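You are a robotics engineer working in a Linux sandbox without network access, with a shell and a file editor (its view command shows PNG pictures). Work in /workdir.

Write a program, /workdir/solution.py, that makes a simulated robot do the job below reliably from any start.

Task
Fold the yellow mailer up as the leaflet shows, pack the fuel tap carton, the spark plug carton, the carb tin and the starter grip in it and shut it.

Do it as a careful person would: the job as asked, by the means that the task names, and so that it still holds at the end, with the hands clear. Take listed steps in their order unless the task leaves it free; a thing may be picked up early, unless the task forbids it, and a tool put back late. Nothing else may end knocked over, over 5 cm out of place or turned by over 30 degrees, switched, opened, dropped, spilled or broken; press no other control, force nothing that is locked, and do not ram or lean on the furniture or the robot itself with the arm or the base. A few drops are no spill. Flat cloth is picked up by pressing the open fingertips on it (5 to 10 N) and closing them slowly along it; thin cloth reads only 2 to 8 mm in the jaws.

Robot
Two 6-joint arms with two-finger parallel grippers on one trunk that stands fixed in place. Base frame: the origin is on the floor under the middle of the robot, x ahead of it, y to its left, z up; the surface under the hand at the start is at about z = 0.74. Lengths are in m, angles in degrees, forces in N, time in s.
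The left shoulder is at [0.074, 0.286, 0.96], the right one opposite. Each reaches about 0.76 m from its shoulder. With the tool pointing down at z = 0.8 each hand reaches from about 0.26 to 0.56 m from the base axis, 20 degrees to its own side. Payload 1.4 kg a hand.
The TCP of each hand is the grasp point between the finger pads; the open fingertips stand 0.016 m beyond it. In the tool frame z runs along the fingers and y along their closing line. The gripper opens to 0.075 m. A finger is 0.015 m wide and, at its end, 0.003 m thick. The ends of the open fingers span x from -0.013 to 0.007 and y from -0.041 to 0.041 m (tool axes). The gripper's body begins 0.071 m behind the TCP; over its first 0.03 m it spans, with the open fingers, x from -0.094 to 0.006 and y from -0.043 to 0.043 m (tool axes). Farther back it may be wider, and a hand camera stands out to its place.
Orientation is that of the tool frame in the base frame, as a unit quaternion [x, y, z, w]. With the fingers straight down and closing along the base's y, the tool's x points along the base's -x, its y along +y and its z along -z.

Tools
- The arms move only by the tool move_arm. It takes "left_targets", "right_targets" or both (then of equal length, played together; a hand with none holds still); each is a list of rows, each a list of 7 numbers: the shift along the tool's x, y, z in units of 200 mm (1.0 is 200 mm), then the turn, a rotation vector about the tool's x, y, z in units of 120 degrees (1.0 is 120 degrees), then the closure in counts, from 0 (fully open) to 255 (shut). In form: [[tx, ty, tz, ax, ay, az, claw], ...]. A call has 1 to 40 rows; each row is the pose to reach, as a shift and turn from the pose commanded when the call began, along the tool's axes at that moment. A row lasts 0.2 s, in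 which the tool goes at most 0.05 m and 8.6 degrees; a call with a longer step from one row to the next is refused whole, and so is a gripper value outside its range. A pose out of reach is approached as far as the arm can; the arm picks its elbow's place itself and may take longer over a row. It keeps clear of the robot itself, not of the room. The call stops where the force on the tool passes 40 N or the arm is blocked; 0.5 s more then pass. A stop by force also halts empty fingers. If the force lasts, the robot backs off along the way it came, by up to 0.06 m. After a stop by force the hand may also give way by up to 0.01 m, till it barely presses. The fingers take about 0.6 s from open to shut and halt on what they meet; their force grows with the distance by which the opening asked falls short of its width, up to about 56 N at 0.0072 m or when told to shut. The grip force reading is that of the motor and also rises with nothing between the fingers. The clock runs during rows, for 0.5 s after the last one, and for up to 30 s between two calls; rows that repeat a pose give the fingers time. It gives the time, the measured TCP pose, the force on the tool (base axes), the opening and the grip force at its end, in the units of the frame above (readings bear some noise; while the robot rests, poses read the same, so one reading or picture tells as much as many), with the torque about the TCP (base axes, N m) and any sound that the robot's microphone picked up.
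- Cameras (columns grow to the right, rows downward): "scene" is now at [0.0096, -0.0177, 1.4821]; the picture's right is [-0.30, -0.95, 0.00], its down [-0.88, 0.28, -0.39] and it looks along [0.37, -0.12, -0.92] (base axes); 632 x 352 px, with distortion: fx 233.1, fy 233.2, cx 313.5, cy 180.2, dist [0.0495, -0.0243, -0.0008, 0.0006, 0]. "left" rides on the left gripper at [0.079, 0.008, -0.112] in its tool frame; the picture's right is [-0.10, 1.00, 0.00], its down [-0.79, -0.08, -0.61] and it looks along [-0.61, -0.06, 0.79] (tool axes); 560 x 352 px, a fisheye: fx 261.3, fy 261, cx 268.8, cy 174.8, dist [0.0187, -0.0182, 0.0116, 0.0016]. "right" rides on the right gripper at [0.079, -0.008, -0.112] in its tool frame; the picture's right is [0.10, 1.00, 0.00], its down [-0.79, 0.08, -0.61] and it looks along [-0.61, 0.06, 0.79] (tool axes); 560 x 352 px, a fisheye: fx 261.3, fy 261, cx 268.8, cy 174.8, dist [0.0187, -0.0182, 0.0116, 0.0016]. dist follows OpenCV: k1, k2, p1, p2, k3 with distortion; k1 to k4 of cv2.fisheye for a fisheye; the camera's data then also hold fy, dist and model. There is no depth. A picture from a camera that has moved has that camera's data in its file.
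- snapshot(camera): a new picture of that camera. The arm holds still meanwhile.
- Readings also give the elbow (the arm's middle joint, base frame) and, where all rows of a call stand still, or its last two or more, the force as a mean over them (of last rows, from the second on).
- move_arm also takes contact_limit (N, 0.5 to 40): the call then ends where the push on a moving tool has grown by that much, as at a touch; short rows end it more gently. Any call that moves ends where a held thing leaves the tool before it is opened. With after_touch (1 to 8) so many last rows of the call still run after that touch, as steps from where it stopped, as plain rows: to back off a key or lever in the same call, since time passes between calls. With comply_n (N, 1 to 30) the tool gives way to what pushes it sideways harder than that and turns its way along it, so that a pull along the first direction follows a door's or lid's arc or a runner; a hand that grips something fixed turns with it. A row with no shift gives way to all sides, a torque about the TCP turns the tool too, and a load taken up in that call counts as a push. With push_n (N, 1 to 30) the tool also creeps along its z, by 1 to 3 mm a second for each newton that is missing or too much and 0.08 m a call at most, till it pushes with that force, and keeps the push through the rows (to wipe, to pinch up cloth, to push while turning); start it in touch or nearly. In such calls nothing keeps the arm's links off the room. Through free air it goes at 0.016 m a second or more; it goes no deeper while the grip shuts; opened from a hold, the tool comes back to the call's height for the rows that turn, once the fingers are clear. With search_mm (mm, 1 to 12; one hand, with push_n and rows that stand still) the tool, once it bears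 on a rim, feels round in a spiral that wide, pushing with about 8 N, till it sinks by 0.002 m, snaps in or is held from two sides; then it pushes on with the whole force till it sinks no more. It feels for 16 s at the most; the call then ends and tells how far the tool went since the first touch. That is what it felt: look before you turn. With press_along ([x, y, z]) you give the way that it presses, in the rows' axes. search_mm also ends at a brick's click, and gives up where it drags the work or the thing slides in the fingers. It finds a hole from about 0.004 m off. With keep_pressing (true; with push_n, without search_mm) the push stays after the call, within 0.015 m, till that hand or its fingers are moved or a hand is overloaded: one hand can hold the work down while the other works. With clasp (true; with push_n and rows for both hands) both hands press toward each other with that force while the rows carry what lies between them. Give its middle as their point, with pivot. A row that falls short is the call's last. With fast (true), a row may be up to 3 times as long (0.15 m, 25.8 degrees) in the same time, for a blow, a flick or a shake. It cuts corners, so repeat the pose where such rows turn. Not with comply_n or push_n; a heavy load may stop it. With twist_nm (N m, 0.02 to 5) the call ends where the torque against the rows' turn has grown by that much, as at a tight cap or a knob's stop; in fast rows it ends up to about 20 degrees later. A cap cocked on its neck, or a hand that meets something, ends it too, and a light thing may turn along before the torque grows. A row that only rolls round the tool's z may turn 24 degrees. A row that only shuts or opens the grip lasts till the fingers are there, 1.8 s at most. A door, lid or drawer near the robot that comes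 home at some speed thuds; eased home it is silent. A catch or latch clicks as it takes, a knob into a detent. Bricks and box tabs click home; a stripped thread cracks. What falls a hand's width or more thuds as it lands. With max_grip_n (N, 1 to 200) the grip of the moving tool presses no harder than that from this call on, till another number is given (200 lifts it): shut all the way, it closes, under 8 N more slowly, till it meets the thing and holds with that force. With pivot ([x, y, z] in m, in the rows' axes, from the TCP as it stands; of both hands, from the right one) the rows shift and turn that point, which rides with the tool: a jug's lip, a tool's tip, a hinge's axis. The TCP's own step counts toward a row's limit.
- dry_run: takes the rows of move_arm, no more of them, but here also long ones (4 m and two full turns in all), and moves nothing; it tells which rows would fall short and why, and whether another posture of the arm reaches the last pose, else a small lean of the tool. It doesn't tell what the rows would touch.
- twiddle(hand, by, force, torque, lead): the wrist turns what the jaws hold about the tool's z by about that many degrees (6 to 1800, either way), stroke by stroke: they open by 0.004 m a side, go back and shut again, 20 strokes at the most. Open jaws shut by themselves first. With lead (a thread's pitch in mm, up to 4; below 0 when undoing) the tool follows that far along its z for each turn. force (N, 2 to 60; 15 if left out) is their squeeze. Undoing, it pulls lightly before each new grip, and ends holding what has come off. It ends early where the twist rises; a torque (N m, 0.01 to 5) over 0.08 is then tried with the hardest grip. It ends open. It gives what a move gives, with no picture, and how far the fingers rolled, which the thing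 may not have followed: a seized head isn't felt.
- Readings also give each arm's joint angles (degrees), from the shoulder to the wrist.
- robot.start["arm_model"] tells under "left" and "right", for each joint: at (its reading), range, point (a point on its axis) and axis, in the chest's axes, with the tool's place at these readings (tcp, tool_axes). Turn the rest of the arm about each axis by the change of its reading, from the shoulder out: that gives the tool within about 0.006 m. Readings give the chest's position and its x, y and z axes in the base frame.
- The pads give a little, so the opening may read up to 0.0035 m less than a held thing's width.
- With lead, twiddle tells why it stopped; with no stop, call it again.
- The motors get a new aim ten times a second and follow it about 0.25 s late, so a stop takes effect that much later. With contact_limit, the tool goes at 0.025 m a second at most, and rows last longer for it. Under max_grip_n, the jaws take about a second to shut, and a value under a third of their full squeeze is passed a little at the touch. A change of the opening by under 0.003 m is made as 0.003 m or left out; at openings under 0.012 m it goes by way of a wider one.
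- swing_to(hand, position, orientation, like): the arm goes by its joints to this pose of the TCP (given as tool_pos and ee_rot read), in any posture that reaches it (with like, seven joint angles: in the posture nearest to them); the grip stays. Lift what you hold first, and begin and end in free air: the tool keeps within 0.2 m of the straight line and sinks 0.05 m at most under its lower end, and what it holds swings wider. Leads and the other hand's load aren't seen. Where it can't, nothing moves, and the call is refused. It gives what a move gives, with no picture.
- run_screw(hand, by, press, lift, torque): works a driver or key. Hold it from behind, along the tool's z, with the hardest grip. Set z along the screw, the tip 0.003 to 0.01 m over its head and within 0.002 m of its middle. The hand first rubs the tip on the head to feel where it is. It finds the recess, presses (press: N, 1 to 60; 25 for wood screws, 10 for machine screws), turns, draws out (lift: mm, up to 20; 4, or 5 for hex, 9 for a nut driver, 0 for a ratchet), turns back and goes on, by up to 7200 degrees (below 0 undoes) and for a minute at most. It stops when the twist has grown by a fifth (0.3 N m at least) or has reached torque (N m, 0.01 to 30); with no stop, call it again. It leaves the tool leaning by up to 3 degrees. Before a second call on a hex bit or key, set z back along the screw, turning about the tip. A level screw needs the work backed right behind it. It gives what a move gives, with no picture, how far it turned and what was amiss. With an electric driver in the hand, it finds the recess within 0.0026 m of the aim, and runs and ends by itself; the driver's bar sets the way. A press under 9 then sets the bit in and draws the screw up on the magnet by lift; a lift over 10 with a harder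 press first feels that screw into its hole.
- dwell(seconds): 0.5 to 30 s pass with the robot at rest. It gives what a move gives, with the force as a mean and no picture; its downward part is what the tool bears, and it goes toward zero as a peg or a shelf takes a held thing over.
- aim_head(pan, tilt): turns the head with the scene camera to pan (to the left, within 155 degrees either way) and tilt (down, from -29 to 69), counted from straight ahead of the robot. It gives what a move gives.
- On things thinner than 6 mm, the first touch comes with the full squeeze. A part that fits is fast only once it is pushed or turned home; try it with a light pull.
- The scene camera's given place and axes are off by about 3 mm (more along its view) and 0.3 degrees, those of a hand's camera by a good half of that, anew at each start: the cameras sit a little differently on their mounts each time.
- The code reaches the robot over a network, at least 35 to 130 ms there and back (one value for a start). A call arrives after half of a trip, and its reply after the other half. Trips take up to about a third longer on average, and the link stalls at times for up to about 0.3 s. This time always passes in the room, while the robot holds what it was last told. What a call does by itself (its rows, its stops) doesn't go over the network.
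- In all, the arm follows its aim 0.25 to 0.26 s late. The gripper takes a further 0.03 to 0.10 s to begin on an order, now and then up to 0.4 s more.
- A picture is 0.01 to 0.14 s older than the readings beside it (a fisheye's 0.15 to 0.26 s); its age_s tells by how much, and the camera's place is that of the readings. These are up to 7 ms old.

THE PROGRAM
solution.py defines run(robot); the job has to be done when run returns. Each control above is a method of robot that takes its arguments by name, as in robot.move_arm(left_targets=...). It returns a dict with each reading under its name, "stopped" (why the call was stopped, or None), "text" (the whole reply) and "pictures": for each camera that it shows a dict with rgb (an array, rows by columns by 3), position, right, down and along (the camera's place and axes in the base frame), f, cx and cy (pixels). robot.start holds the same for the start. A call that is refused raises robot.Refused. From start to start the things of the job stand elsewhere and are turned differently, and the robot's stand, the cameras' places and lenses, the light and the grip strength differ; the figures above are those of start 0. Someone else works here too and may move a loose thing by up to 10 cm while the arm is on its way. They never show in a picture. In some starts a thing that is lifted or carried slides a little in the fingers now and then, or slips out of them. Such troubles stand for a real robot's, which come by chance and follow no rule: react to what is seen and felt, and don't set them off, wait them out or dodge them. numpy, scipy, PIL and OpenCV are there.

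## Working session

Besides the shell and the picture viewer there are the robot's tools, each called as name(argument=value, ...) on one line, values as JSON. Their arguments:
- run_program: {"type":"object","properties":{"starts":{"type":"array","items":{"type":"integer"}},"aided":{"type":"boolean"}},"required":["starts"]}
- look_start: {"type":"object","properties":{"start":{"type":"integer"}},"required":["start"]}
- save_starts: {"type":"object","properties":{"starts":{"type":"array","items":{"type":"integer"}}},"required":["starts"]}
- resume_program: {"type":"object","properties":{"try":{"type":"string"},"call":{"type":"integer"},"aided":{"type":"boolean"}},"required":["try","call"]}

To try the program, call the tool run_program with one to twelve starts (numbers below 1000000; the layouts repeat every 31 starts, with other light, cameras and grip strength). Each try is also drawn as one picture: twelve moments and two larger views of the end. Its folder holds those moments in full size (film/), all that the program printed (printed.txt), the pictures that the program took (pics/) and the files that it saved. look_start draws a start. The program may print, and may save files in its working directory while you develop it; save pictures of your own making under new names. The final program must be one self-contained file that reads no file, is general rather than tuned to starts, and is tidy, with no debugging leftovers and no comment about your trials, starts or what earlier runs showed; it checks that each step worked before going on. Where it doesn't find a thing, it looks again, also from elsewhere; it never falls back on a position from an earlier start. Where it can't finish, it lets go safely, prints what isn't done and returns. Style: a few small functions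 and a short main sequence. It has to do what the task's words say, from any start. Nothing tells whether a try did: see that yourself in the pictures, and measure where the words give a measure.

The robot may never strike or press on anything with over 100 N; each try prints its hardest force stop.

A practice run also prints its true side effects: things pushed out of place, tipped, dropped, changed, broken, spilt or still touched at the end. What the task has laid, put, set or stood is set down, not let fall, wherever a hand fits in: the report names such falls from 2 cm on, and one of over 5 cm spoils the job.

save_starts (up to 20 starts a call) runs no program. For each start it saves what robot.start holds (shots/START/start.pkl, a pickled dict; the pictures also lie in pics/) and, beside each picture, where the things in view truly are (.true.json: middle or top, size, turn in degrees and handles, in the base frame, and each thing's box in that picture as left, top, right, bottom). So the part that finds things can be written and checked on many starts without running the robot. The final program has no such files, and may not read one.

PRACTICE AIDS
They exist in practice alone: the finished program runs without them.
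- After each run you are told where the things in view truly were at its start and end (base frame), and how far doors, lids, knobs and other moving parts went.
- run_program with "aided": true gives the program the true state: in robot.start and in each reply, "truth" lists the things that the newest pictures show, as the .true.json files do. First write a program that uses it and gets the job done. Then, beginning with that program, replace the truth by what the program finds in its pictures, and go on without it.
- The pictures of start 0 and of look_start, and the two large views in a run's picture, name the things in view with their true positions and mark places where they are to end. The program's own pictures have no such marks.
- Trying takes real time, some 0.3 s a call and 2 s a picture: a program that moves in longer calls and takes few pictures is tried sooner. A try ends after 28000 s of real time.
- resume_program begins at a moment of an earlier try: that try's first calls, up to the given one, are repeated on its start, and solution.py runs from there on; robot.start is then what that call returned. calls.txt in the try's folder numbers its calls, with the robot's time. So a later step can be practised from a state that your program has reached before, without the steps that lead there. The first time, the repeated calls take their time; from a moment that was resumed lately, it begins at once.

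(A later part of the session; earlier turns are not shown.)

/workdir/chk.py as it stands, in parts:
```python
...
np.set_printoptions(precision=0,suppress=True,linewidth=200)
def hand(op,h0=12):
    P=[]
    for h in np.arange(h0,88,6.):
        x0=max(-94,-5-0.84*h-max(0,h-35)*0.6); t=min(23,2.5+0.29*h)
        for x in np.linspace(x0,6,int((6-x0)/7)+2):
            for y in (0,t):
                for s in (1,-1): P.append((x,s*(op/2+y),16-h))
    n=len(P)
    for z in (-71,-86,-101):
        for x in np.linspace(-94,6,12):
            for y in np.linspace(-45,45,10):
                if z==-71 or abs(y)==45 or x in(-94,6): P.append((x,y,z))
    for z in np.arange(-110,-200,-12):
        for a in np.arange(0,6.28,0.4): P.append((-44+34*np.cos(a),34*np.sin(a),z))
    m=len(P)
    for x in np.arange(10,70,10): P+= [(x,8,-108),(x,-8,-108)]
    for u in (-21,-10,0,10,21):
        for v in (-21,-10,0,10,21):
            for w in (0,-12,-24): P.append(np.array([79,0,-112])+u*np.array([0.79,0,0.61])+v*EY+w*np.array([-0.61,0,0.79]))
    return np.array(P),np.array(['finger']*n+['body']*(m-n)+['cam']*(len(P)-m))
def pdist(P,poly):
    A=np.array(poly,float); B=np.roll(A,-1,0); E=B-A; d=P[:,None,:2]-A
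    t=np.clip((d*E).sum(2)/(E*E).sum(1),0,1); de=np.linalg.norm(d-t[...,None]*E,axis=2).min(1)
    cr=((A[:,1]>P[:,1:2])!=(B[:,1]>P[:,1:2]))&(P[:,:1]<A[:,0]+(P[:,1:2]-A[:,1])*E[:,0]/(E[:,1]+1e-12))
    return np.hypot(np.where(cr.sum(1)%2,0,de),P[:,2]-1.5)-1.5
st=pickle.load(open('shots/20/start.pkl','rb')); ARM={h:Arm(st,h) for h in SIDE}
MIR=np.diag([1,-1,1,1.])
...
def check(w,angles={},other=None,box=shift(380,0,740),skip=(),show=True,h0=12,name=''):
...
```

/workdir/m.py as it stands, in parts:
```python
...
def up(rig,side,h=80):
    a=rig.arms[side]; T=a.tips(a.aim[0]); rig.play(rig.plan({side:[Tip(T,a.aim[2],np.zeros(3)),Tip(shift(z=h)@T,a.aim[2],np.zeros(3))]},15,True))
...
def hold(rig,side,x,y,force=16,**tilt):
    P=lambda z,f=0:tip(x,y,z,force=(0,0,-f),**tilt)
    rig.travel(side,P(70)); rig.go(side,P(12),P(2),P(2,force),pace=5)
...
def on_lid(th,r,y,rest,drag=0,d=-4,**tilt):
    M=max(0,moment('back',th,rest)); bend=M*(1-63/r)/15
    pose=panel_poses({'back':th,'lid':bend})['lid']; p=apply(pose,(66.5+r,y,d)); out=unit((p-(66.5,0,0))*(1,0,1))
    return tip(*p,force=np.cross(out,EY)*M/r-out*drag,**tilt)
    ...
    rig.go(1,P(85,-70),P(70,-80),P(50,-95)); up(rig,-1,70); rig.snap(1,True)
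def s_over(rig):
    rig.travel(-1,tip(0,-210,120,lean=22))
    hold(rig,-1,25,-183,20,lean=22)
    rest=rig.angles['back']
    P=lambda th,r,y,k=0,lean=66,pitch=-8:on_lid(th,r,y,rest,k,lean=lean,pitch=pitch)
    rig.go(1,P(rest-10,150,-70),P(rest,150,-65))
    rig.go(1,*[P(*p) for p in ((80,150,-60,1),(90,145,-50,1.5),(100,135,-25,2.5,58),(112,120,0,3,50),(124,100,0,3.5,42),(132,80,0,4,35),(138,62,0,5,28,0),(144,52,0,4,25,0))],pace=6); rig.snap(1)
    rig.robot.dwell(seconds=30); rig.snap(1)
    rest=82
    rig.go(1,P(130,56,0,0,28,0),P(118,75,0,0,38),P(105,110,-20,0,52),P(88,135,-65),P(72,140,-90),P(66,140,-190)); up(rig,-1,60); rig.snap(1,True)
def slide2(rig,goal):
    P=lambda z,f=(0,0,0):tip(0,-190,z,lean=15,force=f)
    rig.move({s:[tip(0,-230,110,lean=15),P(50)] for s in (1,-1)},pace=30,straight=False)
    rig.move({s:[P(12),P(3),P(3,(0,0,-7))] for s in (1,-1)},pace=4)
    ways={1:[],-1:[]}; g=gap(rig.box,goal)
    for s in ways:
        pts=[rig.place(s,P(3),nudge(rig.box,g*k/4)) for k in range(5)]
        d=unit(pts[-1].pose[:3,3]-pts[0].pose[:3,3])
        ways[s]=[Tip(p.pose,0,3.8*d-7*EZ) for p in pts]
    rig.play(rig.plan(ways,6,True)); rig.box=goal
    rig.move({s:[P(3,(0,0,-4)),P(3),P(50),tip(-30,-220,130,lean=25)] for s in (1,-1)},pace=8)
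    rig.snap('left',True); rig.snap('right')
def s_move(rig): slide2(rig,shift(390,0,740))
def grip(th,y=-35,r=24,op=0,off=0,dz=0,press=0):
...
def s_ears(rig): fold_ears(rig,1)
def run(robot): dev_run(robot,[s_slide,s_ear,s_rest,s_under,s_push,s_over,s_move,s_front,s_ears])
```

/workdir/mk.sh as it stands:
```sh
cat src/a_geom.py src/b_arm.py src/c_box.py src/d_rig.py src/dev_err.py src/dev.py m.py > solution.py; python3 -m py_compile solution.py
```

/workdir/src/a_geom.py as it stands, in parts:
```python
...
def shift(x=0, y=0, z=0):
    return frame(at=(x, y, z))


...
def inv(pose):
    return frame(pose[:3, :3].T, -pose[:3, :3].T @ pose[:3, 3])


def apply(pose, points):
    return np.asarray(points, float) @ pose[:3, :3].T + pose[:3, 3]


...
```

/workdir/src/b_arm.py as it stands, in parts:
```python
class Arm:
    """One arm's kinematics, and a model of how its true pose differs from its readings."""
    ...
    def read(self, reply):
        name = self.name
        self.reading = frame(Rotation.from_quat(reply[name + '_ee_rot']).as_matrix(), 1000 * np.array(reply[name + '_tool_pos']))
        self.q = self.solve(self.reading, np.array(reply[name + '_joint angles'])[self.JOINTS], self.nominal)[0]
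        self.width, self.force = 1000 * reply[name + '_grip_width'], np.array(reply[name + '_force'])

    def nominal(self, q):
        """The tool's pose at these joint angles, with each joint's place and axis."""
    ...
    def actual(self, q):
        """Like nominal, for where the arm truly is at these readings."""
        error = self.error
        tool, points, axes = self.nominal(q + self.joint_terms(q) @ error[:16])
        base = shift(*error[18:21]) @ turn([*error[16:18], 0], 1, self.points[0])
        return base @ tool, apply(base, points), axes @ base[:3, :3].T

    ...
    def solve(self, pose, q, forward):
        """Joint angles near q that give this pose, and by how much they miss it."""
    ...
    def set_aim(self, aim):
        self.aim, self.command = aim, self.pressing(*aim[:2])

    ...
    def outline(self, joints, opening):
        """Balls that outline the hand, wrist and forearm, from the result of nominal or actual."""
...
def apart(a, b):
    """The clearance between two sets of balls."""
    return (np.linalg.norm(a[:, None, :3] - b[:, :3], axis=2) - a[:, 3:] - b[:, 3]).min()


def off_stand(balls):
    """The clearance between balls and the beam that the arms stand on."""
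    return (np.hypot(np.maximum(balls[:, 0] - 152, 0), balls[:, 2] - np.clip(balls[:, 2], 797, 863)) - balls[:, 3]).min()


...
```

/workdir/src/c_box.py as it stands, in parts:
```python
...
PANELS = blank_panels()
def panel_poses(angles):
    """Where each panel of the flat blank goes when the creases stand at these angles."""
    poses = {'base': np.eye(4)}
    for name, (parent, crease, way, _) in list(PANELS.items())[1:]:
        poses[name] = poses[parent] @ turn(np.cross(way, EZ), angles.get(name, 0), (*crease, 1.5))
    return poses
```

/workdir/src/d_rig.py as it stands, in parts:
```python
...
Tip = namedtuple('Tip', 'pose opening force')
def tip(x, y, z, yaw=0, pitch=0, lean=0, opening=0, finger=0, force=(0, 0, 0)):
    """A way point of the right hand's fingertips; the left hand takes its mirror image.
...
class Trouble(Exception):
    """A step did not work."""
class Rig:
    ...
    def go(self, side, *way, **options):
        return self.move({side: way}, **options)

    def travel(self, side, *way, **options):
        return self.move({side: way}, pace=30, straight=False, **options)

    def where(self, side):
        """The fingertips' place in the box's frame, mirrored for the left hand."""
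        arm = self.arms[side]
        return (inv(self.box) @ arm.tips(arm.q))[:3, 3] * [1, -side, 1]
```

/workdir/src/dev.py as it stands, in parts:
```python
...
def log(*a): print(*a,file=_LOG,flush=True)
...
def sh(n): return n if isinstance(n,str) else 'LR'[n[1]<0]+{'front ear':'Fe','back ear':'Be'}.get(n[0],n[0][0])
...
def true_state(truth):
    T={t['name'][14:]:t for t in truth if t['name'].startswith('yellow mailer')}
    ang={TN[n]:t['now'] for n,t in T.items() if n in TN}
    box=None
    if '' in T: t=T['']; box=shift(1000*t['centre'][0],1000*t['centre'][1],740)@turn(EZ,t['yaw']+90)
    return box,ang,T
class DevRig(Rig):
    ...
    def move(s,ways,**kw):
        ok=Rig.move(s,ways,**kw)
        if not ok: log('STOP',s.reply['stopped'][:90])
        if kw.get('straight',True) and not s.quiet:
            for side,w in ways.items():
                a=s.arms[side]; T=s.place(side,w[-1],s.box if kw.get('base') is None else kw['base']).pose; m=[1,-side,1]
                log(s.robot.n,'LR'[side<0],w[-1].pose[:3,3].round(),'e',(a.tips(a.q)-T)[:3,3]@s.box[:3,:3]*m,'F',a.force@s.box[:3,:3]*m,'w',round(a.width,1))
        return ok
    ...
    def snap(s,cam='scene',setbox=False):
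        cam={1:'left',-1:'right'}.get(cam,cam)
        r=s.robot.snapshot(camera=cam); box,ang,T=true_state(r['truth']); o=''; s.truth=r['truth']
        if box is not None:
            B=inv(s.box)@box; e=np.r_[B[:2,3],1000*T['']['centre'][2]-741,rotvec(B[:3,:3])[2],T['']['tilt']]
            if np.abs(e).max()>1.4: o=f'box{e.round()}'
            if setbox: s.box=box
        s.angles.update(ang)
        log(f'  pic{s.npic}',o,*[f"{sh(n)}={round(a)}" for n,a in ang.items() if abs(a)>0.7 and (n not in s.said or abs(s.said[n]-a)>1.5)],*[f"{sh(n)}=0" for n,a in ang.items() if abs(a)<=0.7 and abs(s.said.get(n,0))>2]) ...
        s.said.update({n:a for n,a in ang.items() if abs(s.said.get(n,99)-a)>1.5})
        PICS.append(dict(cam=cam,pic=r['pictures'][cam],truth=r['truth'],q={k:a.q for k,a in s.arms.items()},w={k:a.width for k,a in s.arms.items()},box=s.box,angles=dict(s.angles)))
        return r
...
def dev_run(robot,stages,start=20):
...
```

```bash
cd /workdir; python3 - <<'E'
import cv2,glob
im=cv2.imread(sorted(glob.glob('runs/035_start20/film/*'))[7]); print(im.shape)
im2=cv2.imread(sorted(glob.glob('runs/035_start20/film/*'))[8])
import numpy as np
cv2.imwrite('v/a.png',cv2.resize(np.hstack([im[30:260,130:480],im2[30:260,130:480]]),None,fx=1.8,fy=1.8,interpolation=cv2.INTER_CUBIC))
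E
python3 - <<'E'
import pickle
P=pickle.load(open('/workdir/runs/035_start20/pics.pkl','rb'))
for t in P[4]['truth']: print(t)
E
```

```text
(400, 640, 3)
{'name': 'yellow mailer', 'centre': [0.391, -0.003, 0.741], 'size': [0.216, 0.133, 0.003], 'yaw': -90.0, 'tilt': 0, 'foot_top_z': [0.74, 0.743]}
{'name': 'fuel tap carton', 'centre': [0.423, -0.414, 0.751], 'size': [0.066, 0.042, 0.022], 'yaw': -45.0, 'tilt': 0, 'foot_top_z': [0.74, 0.762]}
{'name': 'yellow mailer inside', 'top': [0.395, -0.003, 0.743], 'size': [0.172, 0.106], 'yaw': -90.0}
{'name': 'spark plug carton', 'centre': [0.306, 0.289, 0.751], 'size': [0.088, 0.024, 0.022], 'yaw': 96.0, 'tilt': 0, 'foot_top_z': [0.74, 0.762]}
{'name': 'carb tin', 'centre': [0.548, -0.286, 0.749], 'size': [0.049, 0.049, 0.019], 'yaw': -132.0, 'tilt': 0, 'foot_top_z': [0.74, 0.759]}
{'name': 'starter grip', 'centre': [0.581, 0.199, 0.749], 'size': [0.076, 0.04, 0.019], 'yaw': 118.0, 'tilt': 0, 'foot_top_z': [0.74, 0.759]}
{'name': 'yellow mailer right lid wing', 'centre': [0.436, -0.124, 0.868], 'handles': [[0.432, -0.146, 0.881]], 'moves': 'turns', 'axis': [0.31, 0.0, -0.95], 'pivot': [0.437, -0.1, 0.865], 'now': 0.0, 'shut_open': [90.0, 0.0]}
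{'name': 'yellow mailer left lid wing', 'centre': [0.433, 0.117, 0.867], 'handles': [[0.425, 0.139, 0.879]], 'moves': 'turns', 'axis': [-0.31, 0.0, 0.95], 'pivot': [0.437, 0.094, 0.865], 'now': 8.3, 'shut_open': [90.0, 0.0]}
{'name': 'yellow mailer right inner wall', 'centre': [0.391, -0.212, 0.742], 'handles': [[0.391, -0.236, 0.742]], 'moves': 'turns', 'axis': [-1.0, 0.0, 0.0], 'pivot': [0.391, -0.181, 0.741], 'now': 0.1, 'shut_open': [90.0, 0.0]}
{'name': 'yellow mailer left inner wall', 'centre': [0.391, 0.206, 0.742], 'handles': [[0.391, 0.229, 0.742]], 'moves': 'turns', 'axis': [1.0, 0.0, 0.0], 'pivot': [0.391, 0.175, 0.742], 'now': 0.1, 'shut_open': [90.0, 0.0]}
{'name': 'yellow mailer right wall top', 'centre': [0.391, -0.178, 0.742], 'moves': 'turns', 'axis': [-1.0, 0.0, 0.0], 'pivot': [0.391, -0.175, 0.742], 'now': -0.1, 'shut_open': [90.0, 0.0]}
{'name': 'yellow mailer left wall top', 'centre': [0.391, 0.172, 0.742], 'moves': 'turns', 'axis': [1.0, 0.0, 0.0], 'pivot': [0.391, 0.168, 0.742], 'now': -0.1, 'shut_open': [90.0, 0.0]}
{'name': 'yellow mailer right front ear', 'centre': [0.299, -0.138, 0.757], 'handles': [[0.302, -0.163, 0.755]], 'moves': 'turns', 'axis': [-0.86, 0.0, 0.5], 'pivot': [0.297, -0.108, 0.758], 'now': 0.1, 'shut_open': [90.0, 0.0]}
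{'name': 'yellow mailer right outer wall', 'centre': [0.391, -0.143, 0.742], 'moves': 'turns', 'axis': [-1.0, 0.0, 0.0], 'pivot': [0.391, -0.112, 0.742], 'now': 0.0, 'shut_open': [90.0, 0.0]}
{'name': 'yellow mailer left front ear', 'centre': [0.299, 0.132, 0.757], 'handles': [[0.302, 0.156, 0.755]], 'moves': 'turns', 'axis': [0.86, 0.0, -0.5], 'pivot': [0.297, 0.102, 0.758], 'now': 0.1, 'shut_open': [90.0, 0.0]}
{'name': 'yellow mailer left outer wall', 'centre': [0.391, 0.137, 0.742], 'moves': 'turns', 'axis': [1.0, 0.0, 0.0], 'pivot': [0.391, 0.105, 0.741], 'now': 0.0, 'shut_open': [90.0, 0.0]}
```

```bash
cd /workdir; python3 - <<'E'
import pickle,numpy as np
for r in ('034','035'):
  P=pickle.load(open(f'/workdir/runs/{r}_start20/pics.pkl','rb'))
  for i,p in enumerate(P[:11] if r=='034' else P[:5]):
    o=[]
    for t in p['truth']:
        if 'axis' in t and ('wing' in t['name'] or 'back ear' in t['name']):
            a=np.array(t['axis']); a*=np.sign(a[2]); o.append(f"{t['name'][14:]}:{np.degrees(np.arctan2(a[2],a[0])):.0f}")
    print(r,i,o)
E
```

```text
034 0 ['left lid wing:119', 'left back ear:95']
034 1 ['left lid wing:63', 'left back ear:52']
034 2 ['left lid wing:96', 'right back ear:83', 'left back ear:83', 'right lid wing:96']
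034 3 ['left lid wing:113', 'right back ear:96', 'right lid wing:113', 'left back ear:96']
034 4 ['right back ear:109', 'left lid wing:127', 'right lid wing:127', 'left back ear:109']
034 5 ['right back ear:123', 'left lid wing:140', 'right lid wing:140']
034 6 ['right back ear:133', 'left lid wing:151', 'right lid wing:151']
034 7 ['right back ear:138', 'left lid wing:162', 'right lid wing:162']
034 8 ['right back ear:142', 'left lid wing:173', 'right lid wing:173']
034 9 ['right back ear:145', 'left lid wing:172', 'right lid wing:172']
034 10 ['right back ear:88', 'right lid wing:102', 'left lid wing:102', 'left back ear:88']
035 0 ['right back ear:143', 'right lid wing:2', 'left lid wing:2', 'left back ear:143']
035 1 ['right back ear:150', 'right lid wing:179', 'left lid wing:179', 'left back ear:150']
035 2 ['right back ear:93', 'right lid wing:111', 'left lid wing:111', 'left back ear:93']
035 3 ['right lid wing:108', 'left lid wing:108']
035 4 ['right lid wing:108', 'left lid wing:108']
```

```bash
cd /workdir
python3 - <<'E'
s=open('src/dev.py').read()
s=s.replace('''        if not ok: log('STOP',s.reply['stopped'][:90])
''','''        if not ok:
            log('STOP',s.reply['stopped'][:90])
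            if 'contact_limit' not in kw: s.snap('scene'); raise Trouble('stopped')
''')
s=s.replace('''        box,ang,T=true_state(r['truth'])''','''        box,ang,T=true_state(r['truth'])''')
s=s.replace('''    box=None
    if '' in T''','''    def incl(n):
        a=np.array(T[n]['axis']); a*=np.sign(a[2]) or 1; return np.degrees(np.arctan2(a[2],np.hypot(*a[:2])*np.sign(a[0])))
    if '' in T and T['']['tilt']<3:
        for n in T:
            if 'back ear' in n and 'back' not in ang: ang['back']=incl(n)
            if 'front ear' in n and 'front' not in ang: ang['front']=180-incl(n) if incl(n)>1 else 0
        for n in T:
            if 'wing' in n and 'back' in ang and 'lid' not in ang: ang['lid']=incl(n)-ang['back']
    box=None
    if '' in T''')
open('src/dev.py','w').write(s)
E
cat > dry.py <<'E'
"dry.py STAGE_FROM [STAGE_TO]: plays the stages without the robot and prints clearances"
import sys,pickle,glob,os
os.makedirs('/tmp/dry',exist_ok=True)
src=''.join(open(f).read() for f in 'src/a_geom.py src/b_arm.py src/c_box.py src/d_rig.py src/dev_err.py src/dev.py m.py'.split())
chk=open('chk.py').read(); chk=chk[chk.index('def hand'):chk.index('st=pickle')]
st=pickle.load(open('shots/20/start.pkl','rb'))
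S=pickle.load(open(glob.glob(f'runs/{sys.argv[1]}*/states.pkl')[0],'rb')); S=[s for s in S if s['stage']==int(sys.argv[2])][0]
os.chdir('/tmp/dry'); exec(src+chk)
np.set_printoptions(precision=0,suppress=True)
class Fake:
    n=0
    def __getattr__(s,k): return lambda **kw:{}
class Dry(Rig):
    robot=Fake(); follow=None
    def snap(s,*a,**k): pass
    def play(s,rows,**kw):
        worst={}; near=np.array([999.,999])
        for i,row in enumerate(rows):
            O=[a.outline(a.nominal(row.get(k,a.aim)[0]),row.get(k,a.aim)[2]) for k,a in s.arms.items()]
            near=np.minimum(near,(apart(*O),min(map(off_stand,O))))
            if i%2 and i<len(rows)-1: continue
            for side,(q,f,op) in row.items():
                P,kind=hand(op,6); P=apply(inv(s.box)@s.arms[side].actual(q)[0],P)
                B=s.arms[side].outline(s.arms[side].actual(q),op)[32:]; C=apply(inv(s.box),B[:,:3])
                for n,pose in panel_poses(s.angles).items():
                    d=pdist(apply(inv(pose),P),PANELS[n][3]); d2=(pdist(apply(inv(pose),C),PANELS[n][3])-B[:,3]).min()
                    v=(d.min(),kind[d.argmin()][0]) if d.min()<d2 else (d2,'w')
                    key='LR'[side<0]+':'+sh(n)
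                    if v[0]<worst.get(key,(99,))[0]: worst[key]=(*v,i)
        for side,aim in rows[-1].items(): s.arms[side].set_aim(aim); s.arms[side].q=aim[0]
        lim=min(np.abs(r[k][0][:,None]-s.arms[k].range).min() for r in rows for k in r)
        print(*['LR'[k<0]+str(s.where(k)) for k in rows[-1]],len(rows),f'near{near}' if near.min()<25 else '',f'lim{lim:.0f}' if lim<6 else '',*[f'{k}={v[0]:.0f}{v[1]}@{v[2]}' for k,v in sorted(worst.items(),key=lambda t:t[1][0]) if v[0]<(6 if v[1]=='f' else 15)])
        return True
rig=Dry.__new__(Dry); rig.__dict__.update(S['rig']); rig.arms={}
for k,d in S['arms'].items(): rig.arms[k]=a=Arm.__new__(Arm); a.__dict__.update(d)
for a in sys.argv[3:]:
    if '=' in a: exec(a)
for f in STAGES[S['stage']:]:
    print('==',f.__name__)
    try: f(rig)
    except Trouble as e: print('TROUBLE',e); break
E
python3 - <<'E'
s=open('/workdir/m.py').read()
a=s.index('def s_over'); b=s.index('def slide2')
s=s[:a]+'''def s_over(rig):
    rig.travel(-1,tip(0,-210,120,lean=22))
    hold(rig,-1,25,-183,20,lean=22)
    rest=rig.angles['back']
    P=lambda th,r,y,k=0,lean=66,pitch=-8:on_lid(th,r,y,rest,k,lean=lean,pitch=pitch)
    rig.go(1,P(rest-10,150,-70),P(rest,150,-65))
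    rig.go(1,*[P(*p) for p in ((80,150,-60,1),(92,145,-50,1.5),(104,135,-25,2.5,58),(116,120,0,3,50),(128,105,0,3,42),(140,92,0,2,35),(149,86,0,1,30))],pace=6)
    rig.robot.dwell(seconds=30); rig.snap(1)
    rest=90
    rig.go(1,P(135,95,0,0,38),P(120,110,-10,0,48),P(105,130,-40,0,58),P(90,140,-65),P(75,140,-90),P(70,140,-190)); up(rig,-1,60); rig.snap(1,True)
'''+s[b:]
s=s.replace("def run(robot): dev_run(robot,[s_slide,s_ear,s_rest,s_under,s_push,s_over,s_move,s_front,s_ears])","STAGES=[s_slide,s_ear,s_rest,s_under,s_push,s_over,s_move,s_front,s_ears]\ndef run(robot): dev_run(robot,STAGES)")
open('/workdir/m.py','w').write(s)
E
time python3 dry.py 034 6 "rig.angles.update(back=86,lid=14)"
```

```text
== s_move
L[  -0. -190.   50.] R[  -0. -190.   50.] 13  
L[  -0. -190.    3.] R[  -0. -190.    3.] 20   L:Li=4f@12 R:Ri=5f@12
L[  62. -203.    3.] R[  55. -177.    3.] 15   L:Li=3f@14 R:Ri=5f@0 R:Rt=6f@14 R:Rw=8b@14
L[ -30. -220.  130.] R[ -30. -220.  130.] 23   L:Li=4f@0 R:Ri=5f@0
== s_front
L[-10. -70. 130.] 16   L:tuck=-1b@12
L[  5. -50.  70.] 3   L:tuck=-1w@2 L:Lw=7b@2 L:lid=7b@2
L[  5. -50.   2.] 29   L:tuck=-25w@6 L:lid=-10w@14 L:base=1f@14 L:Lw=8b@0
R[-126.  -35.  104.] 18  
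R[-93. -35.  29.] 17 near[34. 23.]  R:front=-0f@16
R[-62. -35.  34.] 11 near[14. 28.]  R:front=-1f@0
R[-76. -35.  23.] 10 near[16. 36.]  R:front=3f@6
R[-76. -35.  23.] 4  
L[  5. -50.  92.] 11   L:tuck=-25w@6 L:lid=-10w@0 L:base=1f@0 L:Lw=5b@10
L[ -30. -230.  130.] 16   L:tuck=-1b@2 L:Lw=-1b@2 L:lid=0b@0
R[-56. -35.  23.] 13   R:lid=-27w@10 R:tuck=-27w@10 R:Rw=-1b@12
R[-66. -35.  26.] 7   R:lid=-17w@0 R:tuck=-15w@2 R:Rw=3b@0
== s_ears
L[ -91. -173.  115.] 16  
L[ -91. -143.   35.] 11  
L[-40. -69.  35.] 23 near[24. 83.]  L:tuck=-5w@20
L[ -34. -135.   36.] 10   L:tuck=-4w@2
L[ -34. -135.  106.] 6  
L[  96. -190.   53.] 19  
L[  96. -140.   33.] 7  
L[ 42. -69.  37.] 28   L:Lw=-1f@24 L:LBe=-1f@2 L:lid=-1f@27 L:front=9c@27 L:LFe=13c@24 L:tuck=14b@27
L[  36. -135.   37.] 15   L:Lw=-1f@2 L:lid=4f@0 L:front=10c@0 L:LFe=13c@2
L[  -0. -220.  110.] 8  
real	0m3.225s
user	0m3.301s
sys	0m0.080s
```

```bash
cd /workdir; cat > opt.py <<'E'
"orientation search for both arms; fn(**kw)->Tip or list of (Tip,angles)"
import pickle,itertools,numpy as np
exec(open('chk.py').read())
def sh(n): return n if isinstance(n,str) else 'LR'[n[1]<0]+{'front ear':'Fe','back ear':'Be'}.get(n[0],n[0][0])
BOX=shift(410,0,740)
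def ik2(h,T):
    a=ARM[h]; q,m=a.solve(T,a.q,a.nominal); return q,m
def score(w,angles,other=None,skip=(),box=None,h0=8,hands=('right','left')):
    "angles are given for the right hand's view"
    box=BOX if box is None else box
    T=w.pose@shift(z=-16); P,kind=hand(w.opening,h0); P=apply(T,P); sc={}; poses=panel_poses(angles)
    sc['table']=P[kind!='finger',2].min()-5
    for n,pose in poses.items():
        d=pdist(apply(inv(pose),P),PANELS[n][3]); 
        if n in skip: d=d[kind!='finger']-5; k=kind[kind!='finger']
        else: d=d-np.where(kind=='finger',-3,5); k=kind
        sc[sh(n)+':'+k[d.argmin()][0]]=d.min()
    for h in hands:
        M=MIR if h=='left' else np.eye(4); a=ARM[h]; q,m=ik2(h,box@M@T@M)
        if m>1: sc['reach'+h[0]]=-99; break
        l=np.abs(q[:,None]-a.range).min(1); sc[f'j{l.argmin()}{h[0]}']=l.min()*2-10
        O=a.outline(a.nominal(q),w.opening); sc['stand'+h[0]]=off_stand(O)-15
        C=apply(M@inv(box),O[32:,:3]); sc['wtable'+h[0]]=(C[:,2]-O[32:,3]).min()-5
        for n in ('lid','tuck',('wing',1),('wing',-1),('inner',-1),('inner',1),'front'): sc[sh(n)+':w'+h[0]]=(pdist(apply(inv(poses[n]),C),PANELS[n][3])-O[32:,3]).min()-5
        if other is not None:
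            g='left' if h=='right' else 'right'; M2=MIR if g=='left' else np.eye(4); key=(g,other.pose.tobytes(),box.tobytes())
            if key not in CACHE: b=ARM[g]; CACHE[key]=b.outline(b.nominal(ik2(g,box@M2@other.pose@shift(z=-16)@M2)[0]),other.opening)
            sc['arms'+h[0]]=apart(O,CACHE[key])-15
    return sc
CACHE={}
def show(name,w,angles,**k):
    sc=score(w,angles,**k); print(name,*[f'{n}={v:.0f}' for n,v in sorted(sc.items(),key=lambda t:t[1])[:4]])
def best(name,fn,angles,n=4,opts={},**grid):
    R=[]
    for v in itertools.product(*grid.values()):
        sc=score(fn(**dict(zip(grid,v))),angles,**opts); k=min(sc,key=sc.get); R.append((round(sc[k]),v,k))
    print(name,list(grid),*[f'{s}:{v}{k}' for s,v,k in sorted(R,key=lambda t:-t[0])[:n]])
E
cat > t.py <<'E'
exec(open('opt.py').read())
A=dict(back=86,lid=13)
def grip(th,y=-35,r=26,pitch=33,op=0,lean=None):
    p=apply(panel_poses({'front':th})['front'],(-66.5-r,y,1.5))
    return tip(*p,yaw=90,lean=th-90 if lean is None else lean,pitch=pitch,opening=op,finger=-1)
for x in (390,410,430):
  BOX=shift(x,0,740); print(x)
  for th in (50,60,90):
    best(f'grip{th}',lambda **k:grip(th,**k),{**A,'front':th},opts=dict(skip=['front']),y=(-20,-50,-70),pitch=(15,25,35,45))
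E
time python3 t.py
```

```text
390
grip50 ['y', 'pitch'] -16:(-20, 45)standr -19:(-20, 25)standl -21:(-50, 25)standl -21:(-50, 45)standr
grip60 ['y', 'pitch'] 11:(-20, 15)standl 8:(-20, 25)standl 8:(-20, 35)standr 8:(-50, 15)standl
grip90 ['y', 'pitch'] 34:(-20, 15)base:f 34:(-50, 15)base:f 31:(-50, 25)RFe:f 26:(-20, 25)RFe:c
410
grip50 ['y', 'pitch'] -4:(-20, 15)standl -5:(-20, 25)standr -5:(-20, 45)RFe:c -5:(-50, 45)standr
grip60 ['y', 'pitch'] 26:(-20, 15)standl 25:(-20, 25)standl 24:(-50, 15)standl 22:(-50, 25)standl
grip90 ['y', 'pitch'] 34:(-20, 15)base:f 34:(-50, 15)base:f 31:(-50, 25)tuck:wl 26:(-20, 25)RFe:c
430
grip50 ['y', 'pitch'] 13:(-20, 15)standl 12:(-50, 15)standl 11:(-50, 45)RFe:f 10:(-20, 25)standr
grip60 ['y', 'pitch'] 34:(-20, 15)base:f 34:(-50, 15)base:f 31:(-50, 25)RFe:f 26:(-20, 25)RFe:c
grip90 ['y', 'pitch'] 34:(-20, 15)base:f 32:(-50, 15)tuck:wl 29:(-50, 25)tuck:wl 26:(-20, 25)RFe:c
real	0m1.802s
user	0m1.873s
sys	0m0.056s
```

```bash
cd /workdir; cat > t.py <<'E'
exec(open('opt.py').read())
A=dict(back=86,lid=13,front=90)
BOX=shift(415,0,740)
def grip(th,y=-35,r=26,pitch=33,op=0,lean=None):
    p=apply(panel_poses({'front':th})['front'],(-66.5-r,y,1.5))
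    return tip(*p,yaw=90,lean=th-90 if lean is None else lean,pitch=pitch,opening=op,finger=-1)
H=grip(90,-55,pitch=28)
def E(name,a,y=-149,h=100,**t):
    pose=panel_poses({**A,(name,-1):a})[name,-1]
    return tip(*apply(pose,(h if name[0]=='b' else -h,y,-4)),**t)
for n in ('front ear','back ear'):
  for a in (0,45,90,125,155):
    best(f'{n}{a}',lambda **k:E(n,a,**k),{**A,(n,-1):a},opts=dict(skip=[(n,-1)],other=H),yaw=(0,30,60,90),pitch=(0,20,40,55),lean=(-20,0,20,40,55))
E
time python3 t.py
```

```text
front ear0 ['yaw', 'pitch', 'lean'] 40:(30, 20, 20)Ro:f 38:(60, 40, 0)Ro:f 37:(30, 20, 40)Ro:f 37:(90, 40, 0)Ro:f
front ear45 ['yaw', 'pitch', 'lean'] 37:(90, 40, 0)Ro:f 36:(0, 20, 40)Ro:f 36:(60, 40, 0)front:f 35:(30, 40, 20)Ro:f
front ear90 ['yaw', 'pitch', 'lean'] 28:(0, 20, 55)Rw:b 27:(30, 40, 40)Rw:b 26:(30, 40, 55)Ri:b 25:(30, 40, 20)front:f
front ear125 ['yaw', 'pitch', 'lean'] 22:(30, 40, 55)Rw:b 21:(0, 20, 55)front:f 19:(0, 20, 40)Rw:b 17:(30, 40, 40)front:f
front ear155 ['yaw', 'pitch', 'lean'] 9:(90, 55, 0)front:f 8:(0, 20, 0)front:f 7:(60, 40, 20)front:f 5:(0, 20, 20)front:f
back ear0 ['yaw', 'pitch', 'lean'] 35:(0, 0, 55)Ro:f 34:(0, 20, 55)Ro:f 34:(30, 20, 55)Ro:f 33:(60, 40, 40)Rw:b
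back ear45 ['yaw', 'pitch', 'lean'] 36:(0, 20, 55)Rw:b 28:(0, 40, 55)RFe:c 28:(30, 40, 55)Ri:b 27:(0, 0, 55)Rw:b
back ear90 ['yaw', 'pitch', 'lean'] 24:(0, 40, 55)RFe:c 18:(0, 55, 0)front:b 15:(60, 40, -20)RFe:b 14:(90, 40, -20)Rw:b
back ear125 ['yaw', 'pitch', 'lean'] 19:(0, 55, 0)table 11:(30, 55, 0)Rw:b 10:(0, 40, 55)Rw:b 10:(60, 40, -20)lid:b
back ear155 ['yaw', 'pitch', 'lean'] 10:(0, 55, 0)front:c 9:(60, 55, -20)Ri:c 7:(0, 55, 20)front:c 1:(0, 55, 40)front:c
real	0m10.796s
user	0m10.960s
sys	0m0.036s
```

```bash
cd /workdir; cat > t.py <<'E'
exec(open('opt.py').read())
A=dict(back=86,lid=13,front=90)
BOX=shift(415,0,740)
def grip(th,y=-35,r=26,pitch=33,op=0,lean=None):
    p=apply(panel_poses({'front':th})['front'],(-66.5-r,y,1.5))
    return tip(*p,yaw=90,lean=th-90 if lean is None else lean,pitch=pitch,opening=op,finger=-1)
H=grip(90,-55,pitch=28)
def E(name,a,y=-149,h=100,**t):
    pose=panel_poses({**A,(name,-1):a})[name,-1]
    return tip(*apply(pose,(h if name[0]=='b' else -h,y,-4)),finger=-1,**t)
n='back ear'
for a in (0,45,90,125,155,165):
    best(f'{n}{a}',lambda **k:E(n,a,**k),{**A,(n,-1):a},opts=dict(skip=[(n,-1)],other=H),yaw=(30,60,90),pitch=(20,35,50),lean=(-35,-20,0,20),opening=(0,45))
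n='front ear'
for a in (0,45,90,125,155,165):
    best(f'{n}{a}',lambda **k:E(n,a,**k),{**A,(n,-1):a,('back ear',-1):90},opts=dict(skip=[(n,-1)],other=H),yaw=(90,),pitch=(20,35,50),lean=(-10,0,10),opening=(0,72))
E
time python3 t.py
```

```text
back ear0 ['yaw', 'pitch', 'lean', 'opening'] 14:(90, 50, 20, 0)Rw:b 10:(90, 20, -35, 45)Ro:f 10:(90, 50, -35, 0)Rw:b 9:(60, 50, -35, 0)Rw:b
back ear45 ['yaw', 'pitch', 'lean', 'opening'] 28:(90, 35, -35, 0)Rw:b 25:(90, 20, -35, 0)Rw:b 23:(90, 35, -20, 45)Ro:f 20:(90, 50, -35, 0)table
back ear90 ['yaw', 'pitch', 'lean', 'opening'] 17:(30, 50, 0, 45)front:f 17:(90, 50, -35, 0)RFe:b 15:(90, 50, -20, 0)Rw:b 14:(90, 20, -20, 45)RFe:f
back ear125 ['yaw', 'pitch', 'lean', 'opening'] 17:(90, 20, -20, 45)front:f 14:(90, 20, -35, 0)front:b 14:(90, 35, -35, 0)RFe:b 14:(90, 50, -35, 0)RFe:b
back ear155 ['yaw', 'pitch', 'lean', 'opening'] 12:(90, 35, -35, 0)Rw:b 11:(90, 50, -20, 45)Rw:b 7:(90, 20, -35, 0)armsr 6:(60, 50, -20, 0)lid:b
back ear165 ['yaw', 'pitch', 'lean', 'opening'] 7:(90, 20, -35, 45)front:b 7:(90, 35, -35, 45)front:b 6:(90, 35, -35, 0)Rw:b 5:(90, 20, -35, 0)armsr
front ear0 ['yaw', 'pitch', 'lean', 'opening'] 38:(90, 35, -10, 0)Ro:f 38:(90, 35, -10, 72)Ro:f 38:(90, 35, 0, 0)Ro:f 38:(90, 35, 0, 72)Ro:f
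front ear45 ['yaw', 'pitch', 'lean', 'opening'] 38:(90, 35, 0, 72)Ro:f 37:(90, 35, -10, 72)front:f 35:(90, 20, 0, 72)tuck:wl 33:(90, 35, 0, 0)Rw:wl
front ear90 ['yaw', 'pitch', 'lean', 'opening'] 28:(90, 20, -10, 72)RBe:f 28:(90, 35, -10, 0)RBe:f 28:(90, 35, -10, 72)RBe:f 27:(90, 50, -10, 0)table
front ear125 ['yaw', 'pitch', 'lean', 'opening'] 30:(90, 35, -10, 72)RBe:f 26:(90, 50, 0, 72)RBe:f 23:(90, 35, 0, 72)tuck:wl 21:(90, 50, -10, 72)table
front ear155 ['yaw', 'pitch', 'lean', 'opening'] 25:(90, 35, 0, 72)front:f 25:(90, 50, 0, 72)front:f 24:(90, 50, 10, 72)Rw:wl 20:(90, 35, -10, 72)front:f
front ear165 ['yaw', 'pitch', 'lean', 'opening'] 18:(90, 35, 0, 72)front:f 18:(90, 50, 0, 72)front:f 18:(90, 50, 10, 72)front:f 13:(90, 35, -10, 72)front:f
real	0m6.956s
user	0m7.132s
sys	0m0.024s
```

```bash
cd /workdir; cat > t.py <<'E'
exec(open('opt.py').read())
A=dict(back=86,lid=13,front=90)
BOX=shift(415,0,740)
def grip(th,y=-35,r=26,pitch=33,op=0,lean=None):
    p=apply(panel_poses({'front':th})['front'],(-66.5-r,y,1.5))
    return tip(*p,yaw=90,lean=th-90 if lean is None else lean,pitch=pitch,opening=op,finger=-1)
H=grip(90,-55,pitch=28)
def E(name,a,y=-149,h=100,d=-5,**t):
    pose=panel_poses({**A,(name,-1):a})[name,-1]
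    return tip(*apply(pose,(h if name[0]=='b' else -h,y,d)),finger=-1,**t)
n='back ear'
for a in (-10,20,45,70,90,125,155):
    best(f'{n}{a}',lambda **k:E(n,a,**k),{**A,(n,-1):a},opts=dict(other=H,h0=30),yaw=(45,70,90),pitch=(30,40,50,58),lean=(-35,-20,0,15,30),h=(100,112))
E
time python3 t.py
```

```text
back ear-10 ['yaw', 'pitch', 'lean', 'h'] 21:(70, 40, 30, 112)RBe:f 18:(70, 50, 30, 112)RBe:f 17:(45, 50, 30, 112)RBe:f 16:(45, 40, 30, 112)Rw:b
back ear20 ['yaw', 'pitch', 'lean', 'h'] 19:(70, 50, 30, 112)Rw:f 17:(45, 50, 30, 112)Rw:b 17:(70, 50, -35, 112)RBe:f 16:(45, 50, -35, 112)Rw:b
back ear45 ['yaw', 'pitch', 'lean', 'h'] 20:(90, 30, -35, 112)RBe:f 20:(90, 50, -35, 112)RBe:f 19:(70, 30, -35, 112)RBe:f 19:(90, 40, -35, 112)RBe:f
back ear70 ['yaw', 'pitch', 'lean', 'h'] 25:(90, 50, -35, 112)RBe:f 24:(90, 40, -35, 112)RBe:f 23:(90, 30, -35, 112)RBe:f 20:(70, 50, -20, 112)Rw:b
back ear90 ['yaw', 'pitch', 'lean', 'h'] 27:(90, 50, -35, 112)RFe:b 25:(90, 40, -35, 112)RFe:b 23:(90, 30, -35, 112)RFe:b 22:(70, 50, -20, 112)RFe:b
back ear125 ['yaw', 'pitch', 'lean', 'h'] 22:(90, 30, -35, 112)RFe:b 21:(90, 40, -35, 112)RFe:b 19:(70, 50, -20, 112)lid:b 19:(90, 50, -35, 112)Rw:b
back ear155 ['yaw', 'pitch', 'lean', 'h'] 15:(90, 30, -35, 100)Rw:b 13:(70, 50, -35, 112)RFe:b 13:(90, 30, -35, 112)Rw:b 11:(90, 40, -35, 100)Rw:b
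real	0m11.029s
user	0m11.176s
sys	0m0.036s
```

```bash
cd /workdir; python3 - <<'E'
s=open('/workdir/m.py').read()
a=s.index('def s_move')
s=s[:a]+'''def s_move(rig): slide2(rig,shift(415,0,740))
def grip(th,op=0,lean=None,r=26,dz=0,press=0,y=-55):
    p=apply(panel_poses({'front':th})['front'],(-66.5-r,y,3))
    return tip(*p+(0,0,dz),yaw=90,lean=th-90 if lean is None else lean,pitch=28,opening=op,finger=-1,force=(0,0,-press))
def raised(w,x=0,y=0,z=0): return Tip(shift(x,y,z)@w.pose,w.opening,np.zeros(3))
PARK=tip(-60,-270,150,yaw=45,pitch=25,lean=10)
def take_front(rig,side):
    th=rig.angles['front']; lean=max(th-90,-29); op=np.interp(th,(30,60),(38,44)); r=np.interp(th,(30,60),(30,26))
    w=grip(th,op,lean,r,3)
    rig.travel(side,raised(w,-25,-60,90),raised(w,-22,0,45)); rig.go(side,w,pace=5); rig.snap(side)
    end=max(th,61); rig.angles['front']=end
    rig.go(side,grip(th,op,lean,r,press=4),grip((th+end)/2,op/2,lean,r,press=6),grip(end,0,lean,press=6),grip(end,0,lean,press=6),pace=4); rig.snap(side)
    rig.angles['front']=90
    rig.go(side,grip(90,press=10),pace=4); rig.snap(-side,True)
def s_front(rig):
    rig.travel(1,PARK); take_front(rig,-1)
def fold_ears(rig,side):
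    def P(name,a,h,rest=0,r=46,**tilt):
        pose=panel_poses({'front':90,'back':rig.angles['back'],(name,-1):a})[name,-1]
        return tip(*apply(pose,(h,-104.9-r,-3)),force=pose[:3,2]*np.clip((a-rest)/25,0,2),**tilt)
    B=lambda a,**k:P('back ear',a,103,yaw=np.interp(a,(20,70),(70,90)),pitch=np.interp(a,(70,155),(50,33)),lean=np.interp(a,(0,20,45,70,155),(25,15,-15,-30,-35)),**k)
    w=B(-30); rig.travel(side,raised(w,-40,-80,50),raised(w,0,-60,20)); rig.go(side,w); rig.snap(side); rig.angles['back ear',side]=90
    rig.go(side,*[B(a) for a in range(-10,156,15)],pace=8); rig.robot.dwell(seconds=15); rig.snap(side)
    rig.go(side,*[B(a,rest=100) for a in range(135,50,-20)],pace=10); rig.go(side,raised(B(55),-50,-30,70),pace=15); rig.snap(side)
    F=lambda a,op=72,**k:P('front ear',a,-97,yaw=90,pitch=40,opening=op,finger=-1,**k)
    w=F(-25); rig.travel(side,raised(w,0,-30,80)); rig.go(side,w); rig.angles['front ear',side]=90
    rig.go(side,*[F(a) for a in range(0,121,15)],F(140,50),F(160,24),pace=8); rig.robot.dwell(seconds=10); rig.snap(side)
    rig.go(side,F(140,50,rest=100),*[F(a,rest=100) for a in range(115,50,-20)],pace=10); rig.go(side,raised(F(55),0,-40,70),pace=15); rig.snap(side,True)
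def s_ears(rig): fold_ears(rig,1)
def roll_side(rig,side):
    def chain(a,b): return {('outer',-1):a,('top',-1):b/2,('inner',-1):b/2}
    def P(a,b,lean,f=0,drag=0,r=44,d=-3,op=0):
        pose=panel_poses(chain(a,b))['inner',-1]; p=apply(pose,(-8,-178.1-r,d)); force=pose[:3,2]*f+pose[:3,1]*drag
        if op is None: op=(p[1]+110)/np.cos(np.radians(lean)); force=force*(0,0,1)
        return tip(*p,pitch=25,lean=lean,opening=op,finger=1,force=force)
    U=lambda y,z=3:tip(-35,y,z,pitch=15,lean=55)
    rig.travel(side,U(-270,70)); rig.go(-side,grip(90,dz=28),pace=5); rig.go(side,U(-262,8),U(-258),U(-226),pace=5); rig.snap(side)
    rig.move({side:[P(16,0,55,0.5),P(22,5,55,1.5)],-side:[grip(90,dz=5),grip(90,press=12)]},pace=5); rig.snap(side)
    rig.go(side,*[P(a,b,55,f) for a,b,f in ((30,15,2),(45,22,2.4),(60,26,2.6),(75,28,2.8),(90,30,3.2))],pace=8); rig.snap(side)
    rig.angles.update({(n,side):a for (n,_),a in chain(90,90).items()})
    rig.go(side,P(90,45,40,4.5),P(90,60,25,5.5,-1,op=70),P(90,75,20,6,-1.5,op=70),P(90,90,18,6.5,-2,op=None),pace=5); rig.snap(side)
    rig.angles.update({(n,side):a for (n,_),a in chain(90,180).items()})
    rig.go(side,*[P(90,b,l,7,d=-1,op=None) for b,l in ((105,16),(120,12),(135,8),(150,4),(165,0))],pace=4); rig.snap(side)
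    Q=lambda op,z=22:tip(-8,-105,z,pitch=25,opening=op)
    rig.go(side,Q(4),Q(4),Q(4),pace=4); rig.snap(side)
    rig.go(side,Q(30),Q(30,100),pace=8); rig.snap(side)
def s_side(rig): roll_side(rig,1)
STAGES=[s_slide,s_ear,s_rest,s_under,s_push,s_over,s_move,s_front,s_ears,s_side]
def run(robot): dev_run(robot,STAGES)
'''
open('/workdir/m.py','w').write(s)
E
python3 dry.py 034 6 "rig.angles.update(back=84,lid=13)"
```

```text
== s_move
L[  -0. -190.   50.] R[  -0. -190.   50.] 13  
L[  -0. -190.    3.] R[  -0. -190.    3.] 20   L:Li=4f@12 R:Ri=5f@12
L[  87. -203.    3.] R[  80. -177.    3.] 19   L:Li=3f@14 R:Ri=5f@0 R:Rw=10b@16
L[ -30. -220.  130.] R[ -30. -220.  130.] 23   L:Li=4f@0 R:Ri=5f@0
== s_front
L[ -60. -270.  150.] 8  
R[-130.  -55.   57.] 22  
R[-108.  -55.   12.] 11 near[263.  11.]  R:front=4f@10
R[-78. -55.  25.] 15 near[261.  14.]  R:front=-1f@0
R[-65. -55.  28.] 8   R:front=-1f@4
== s_ears
L[  97. -202.   55.] 10  
L[  97. -142.   35.] 8  
L[ 47. -65.  40.] 29 near[ 19. 117.]  L:Lw=-1f@8 L:LBe=-1f@22
L[  35. -135.   41.] 10   L:LBe=-0f@4
L[ -15. -165.  111.] 7  
L[-126. -175.  112.] 7  
L[-126. -145.   32.] 11  
L[-59. -63.  32.] 23   L:LFe=-1f@18 L:front=3f@22
L[ -67. -135.   32.] 9   L:LFe=-1f@2
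L[ -67. -175.  102.] 6  
== s_side
L[ -35. -270.   70.] 16  
R[-65. -55.  55.] 8   R:front=-0f@7
L[ -35. -226.    3.] 22   L:Li=-1f@21
L[  -8. -214.   44.] R[-65. -55.  28.] 18   L:Li=-0f@0 R:front=-0f@0
L[ -8. -88. 112.] 22  
L[ -8. -85.  66.] 16   L:Lo=1f@15 L:Lt=3f@15 L:Li=6f@15
L[ -8. -99.  24.] 14   L:Lo=0f@13 L:Lt=0f@13 L:LFe=4f@13
L[  -8. -105.   22.] 4   L:Lo=-1f@0 L:Lt=-1f@0 L:Li=0f@2 L:LFe=0f@2 L:LBe=4f@2
L[  -8. -105.  100.] 11  
```

```bash
cd /workdir; sed -i 's/lean=max(th-90,-29); op=np.interp(th,(30,60),(38,44))/lean=max(th-90,-25); op=np.interp(th,(30,60),(38,40))/; s/end=max(th,61)/end=max(th,65)/' m.py; python3 dry.py 034 6 "rig.angles.update(back=84,lid=13)" | sed -n 6,11p; sh mk.sh
```

```text
== s_front
L[ -60. -270.  150.] 8  
R[-131.  -55.   58.] 22  
R[-109.  -55.   13.] 11 near[259.  22.]  R:front=4f@10
R[-76. -55.  26.] 15 near[257.  22.]  R:front=-1f@8
R[-65. -55.  28.] 7   R:front=-1f@2
```

resume_program(try="runs/034_start20", call=77, aided=true)

```text
start 20: the program ran to its end; ended at 268 s after 13 calls; force stops 1, the hardest at 40 N; side effects: none; picture: runs/036_start20/film.png
truly, at the start (base frame, m): yellow mailer middle [0.411, -0.061, 0.741], turned -89.0 degrees; fuel tap carton middle [0.423, -0.414, 0.751], turned -45.0 degrees; yellow mailer inside top [0.415, -0.061, 0.743], turned -89.0 degrees; spark plug carton middle [0.306, 0.289, 0.751], turned 96.0 degrees; carb tin middle [0.548, -0.286, 0.749], turned -132.0 degrees; starter grip middle [0.581, 0.199, 0.749], turned 118.0 degrees; yellow mailer left front ear middle [0.312, 0.072, 0.741], turned to -0.0 degrees (shut 90.0, open 0.0); yellow mailer front wall middle [0.313, -0.063, 0.741], turned to 0.0 degrees (shut 90.0,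 open 0.0); yellow mailer left outer wall middle [0.409, 0.079, 0.741], turned to 0.0 degrees (shut 90.0, open 0.0); yellow mailer left wall top middle [0.408, 0.114, 0.741], turned to 0.0 degrees (shut 90.0, open 0.0); yellow mailer left inner wall middle [0.408, 0.148, 0.741], turned to 0.0 degrees (shut 90.0, open 0.0); yellow mailer right front ear middle [0.316, -0.198, 0.741], turned to -0.0 degrees (shut 90.0, open 0.0); yellow mailer right outer wall middle [0.413, -0.201, 0.741], turned to 0.0 degrees (shut 90.0, open 0.0); yellow mailer right wall top middle [0.414, -0.236, 0.741], turned to 0.0 degrees (shut 90.0, open 0.0); yellow mailer left back ear middle [0.506, 0.075, 0.741], turned to 0.0 degrees (shut 90.0, open 0.0); yellow mailer right inner wall middle [0.414, -0.27, 0.741], turned to 0.0 degrees (shut 90.0, open 0.0)
truly, at the end (base frame, m): yellow mailer middle [0.413, -0.004, 0.741], turned -91.0 degrees; fuel tap carton middle [0.423, -0.414, 0.751], turned -45.0 degrees; yellow mailer inside top [0.417, -0.004, 0.743], turned -91.0 degrees; spark plug carton middle [0.306, 0.289, 0.751], turned 96.0 degrees; carb tin middle [0.548, -0.286, 0.749], turned -132.0 degrees; starter grip middle [0.581, 0.199, 0.749], turned 118.0 degrees; yellow mailer front wall middle [0.319, -0.003, 0.757], turned to 29.8 degrees (shut 90.0, open 0.0); yellow mailer right front ear middle [0.319, -0.138, 0.757], turned to 0.1 degrees (shut 90.0, open 0.0); yellow mailer right outer wall middle [0.411, -0.144, 0.742], turned to 0.0 degrees (shut 90.0, open 0.0); yellow mailer right wall top middle [0.411, -0.179, 0.742], turned to -0.1 degrees (shut 90.0, open 0.0); yellow mailer left inner wall middle [0.415, 0.205, 0.742], turned to 0.1 degrees (shut 90.0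, open 0.0); yellow mailer right inner wall middle [0.41, -0.213, 0.742], turned to 0.1 degrees (shut 90.0, open 0.0); yellow mailer back wall middle [0.483, -0.005, 0.773], turned to 83.5 degrees (shut 90.0, open 0.0); yellow mailer left front ear middle [0.322, 0.132, 0.757], turned to 0.1 degrees (shut 90.0, open 0.0); yellow mailer left wall top middle [0.415, 0.171, 0.742], turned to -0.1 degrees (shut 90.0, open 0.0); yellow mailer right back ear middle [0.486, -0.139, 0.771], turned to -8.6 degrees (shut 90.0, open 0.0)
truly, parts that move: yellow mailer left front ear turns from 90 (shut) to 0 (open) degrees: -0 at the start, -0 to 0.1 on the way, 0.1 at the end; yellow mailer front wall turns from 90 (shut) to 0 (open) degrees: 0 at the start, 0 to 30.4 on the way, 29.8 at the end; yellow mailer left outer wall turns from 90 (shut) to 0 (open) degrees: 0 at the start, 0 to 0 on the way, 0 at the end; yellow mailer left wall top turns from 90 (shut) to 0 (open) degrees: 0 at the start, -0.2 to 1.3 on the way, -0.1 at the end; yellow mailer left inner wall turns from 90 (shut) to 0 (open) degrees: 0 at the start, 0 to 1.3 on the way, 0.1 at the end; yellow mailer right front ear turns from 90 (shut) to 0 (open) degrees: -0 at the start, -0 to 0.1 on the way, 0.1 at the end; yellow mailer right outer wall turns from 90 (shut) to 0 (open) degrees: 0 at the start, 0 to 1.5 on the way, 0 at the end; yellow mailer right wall top turns from 90 (shut) to 0 (open) degrees: 0 at the start, -0.7 to 0.1 on the way, -0.1 at the end
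```

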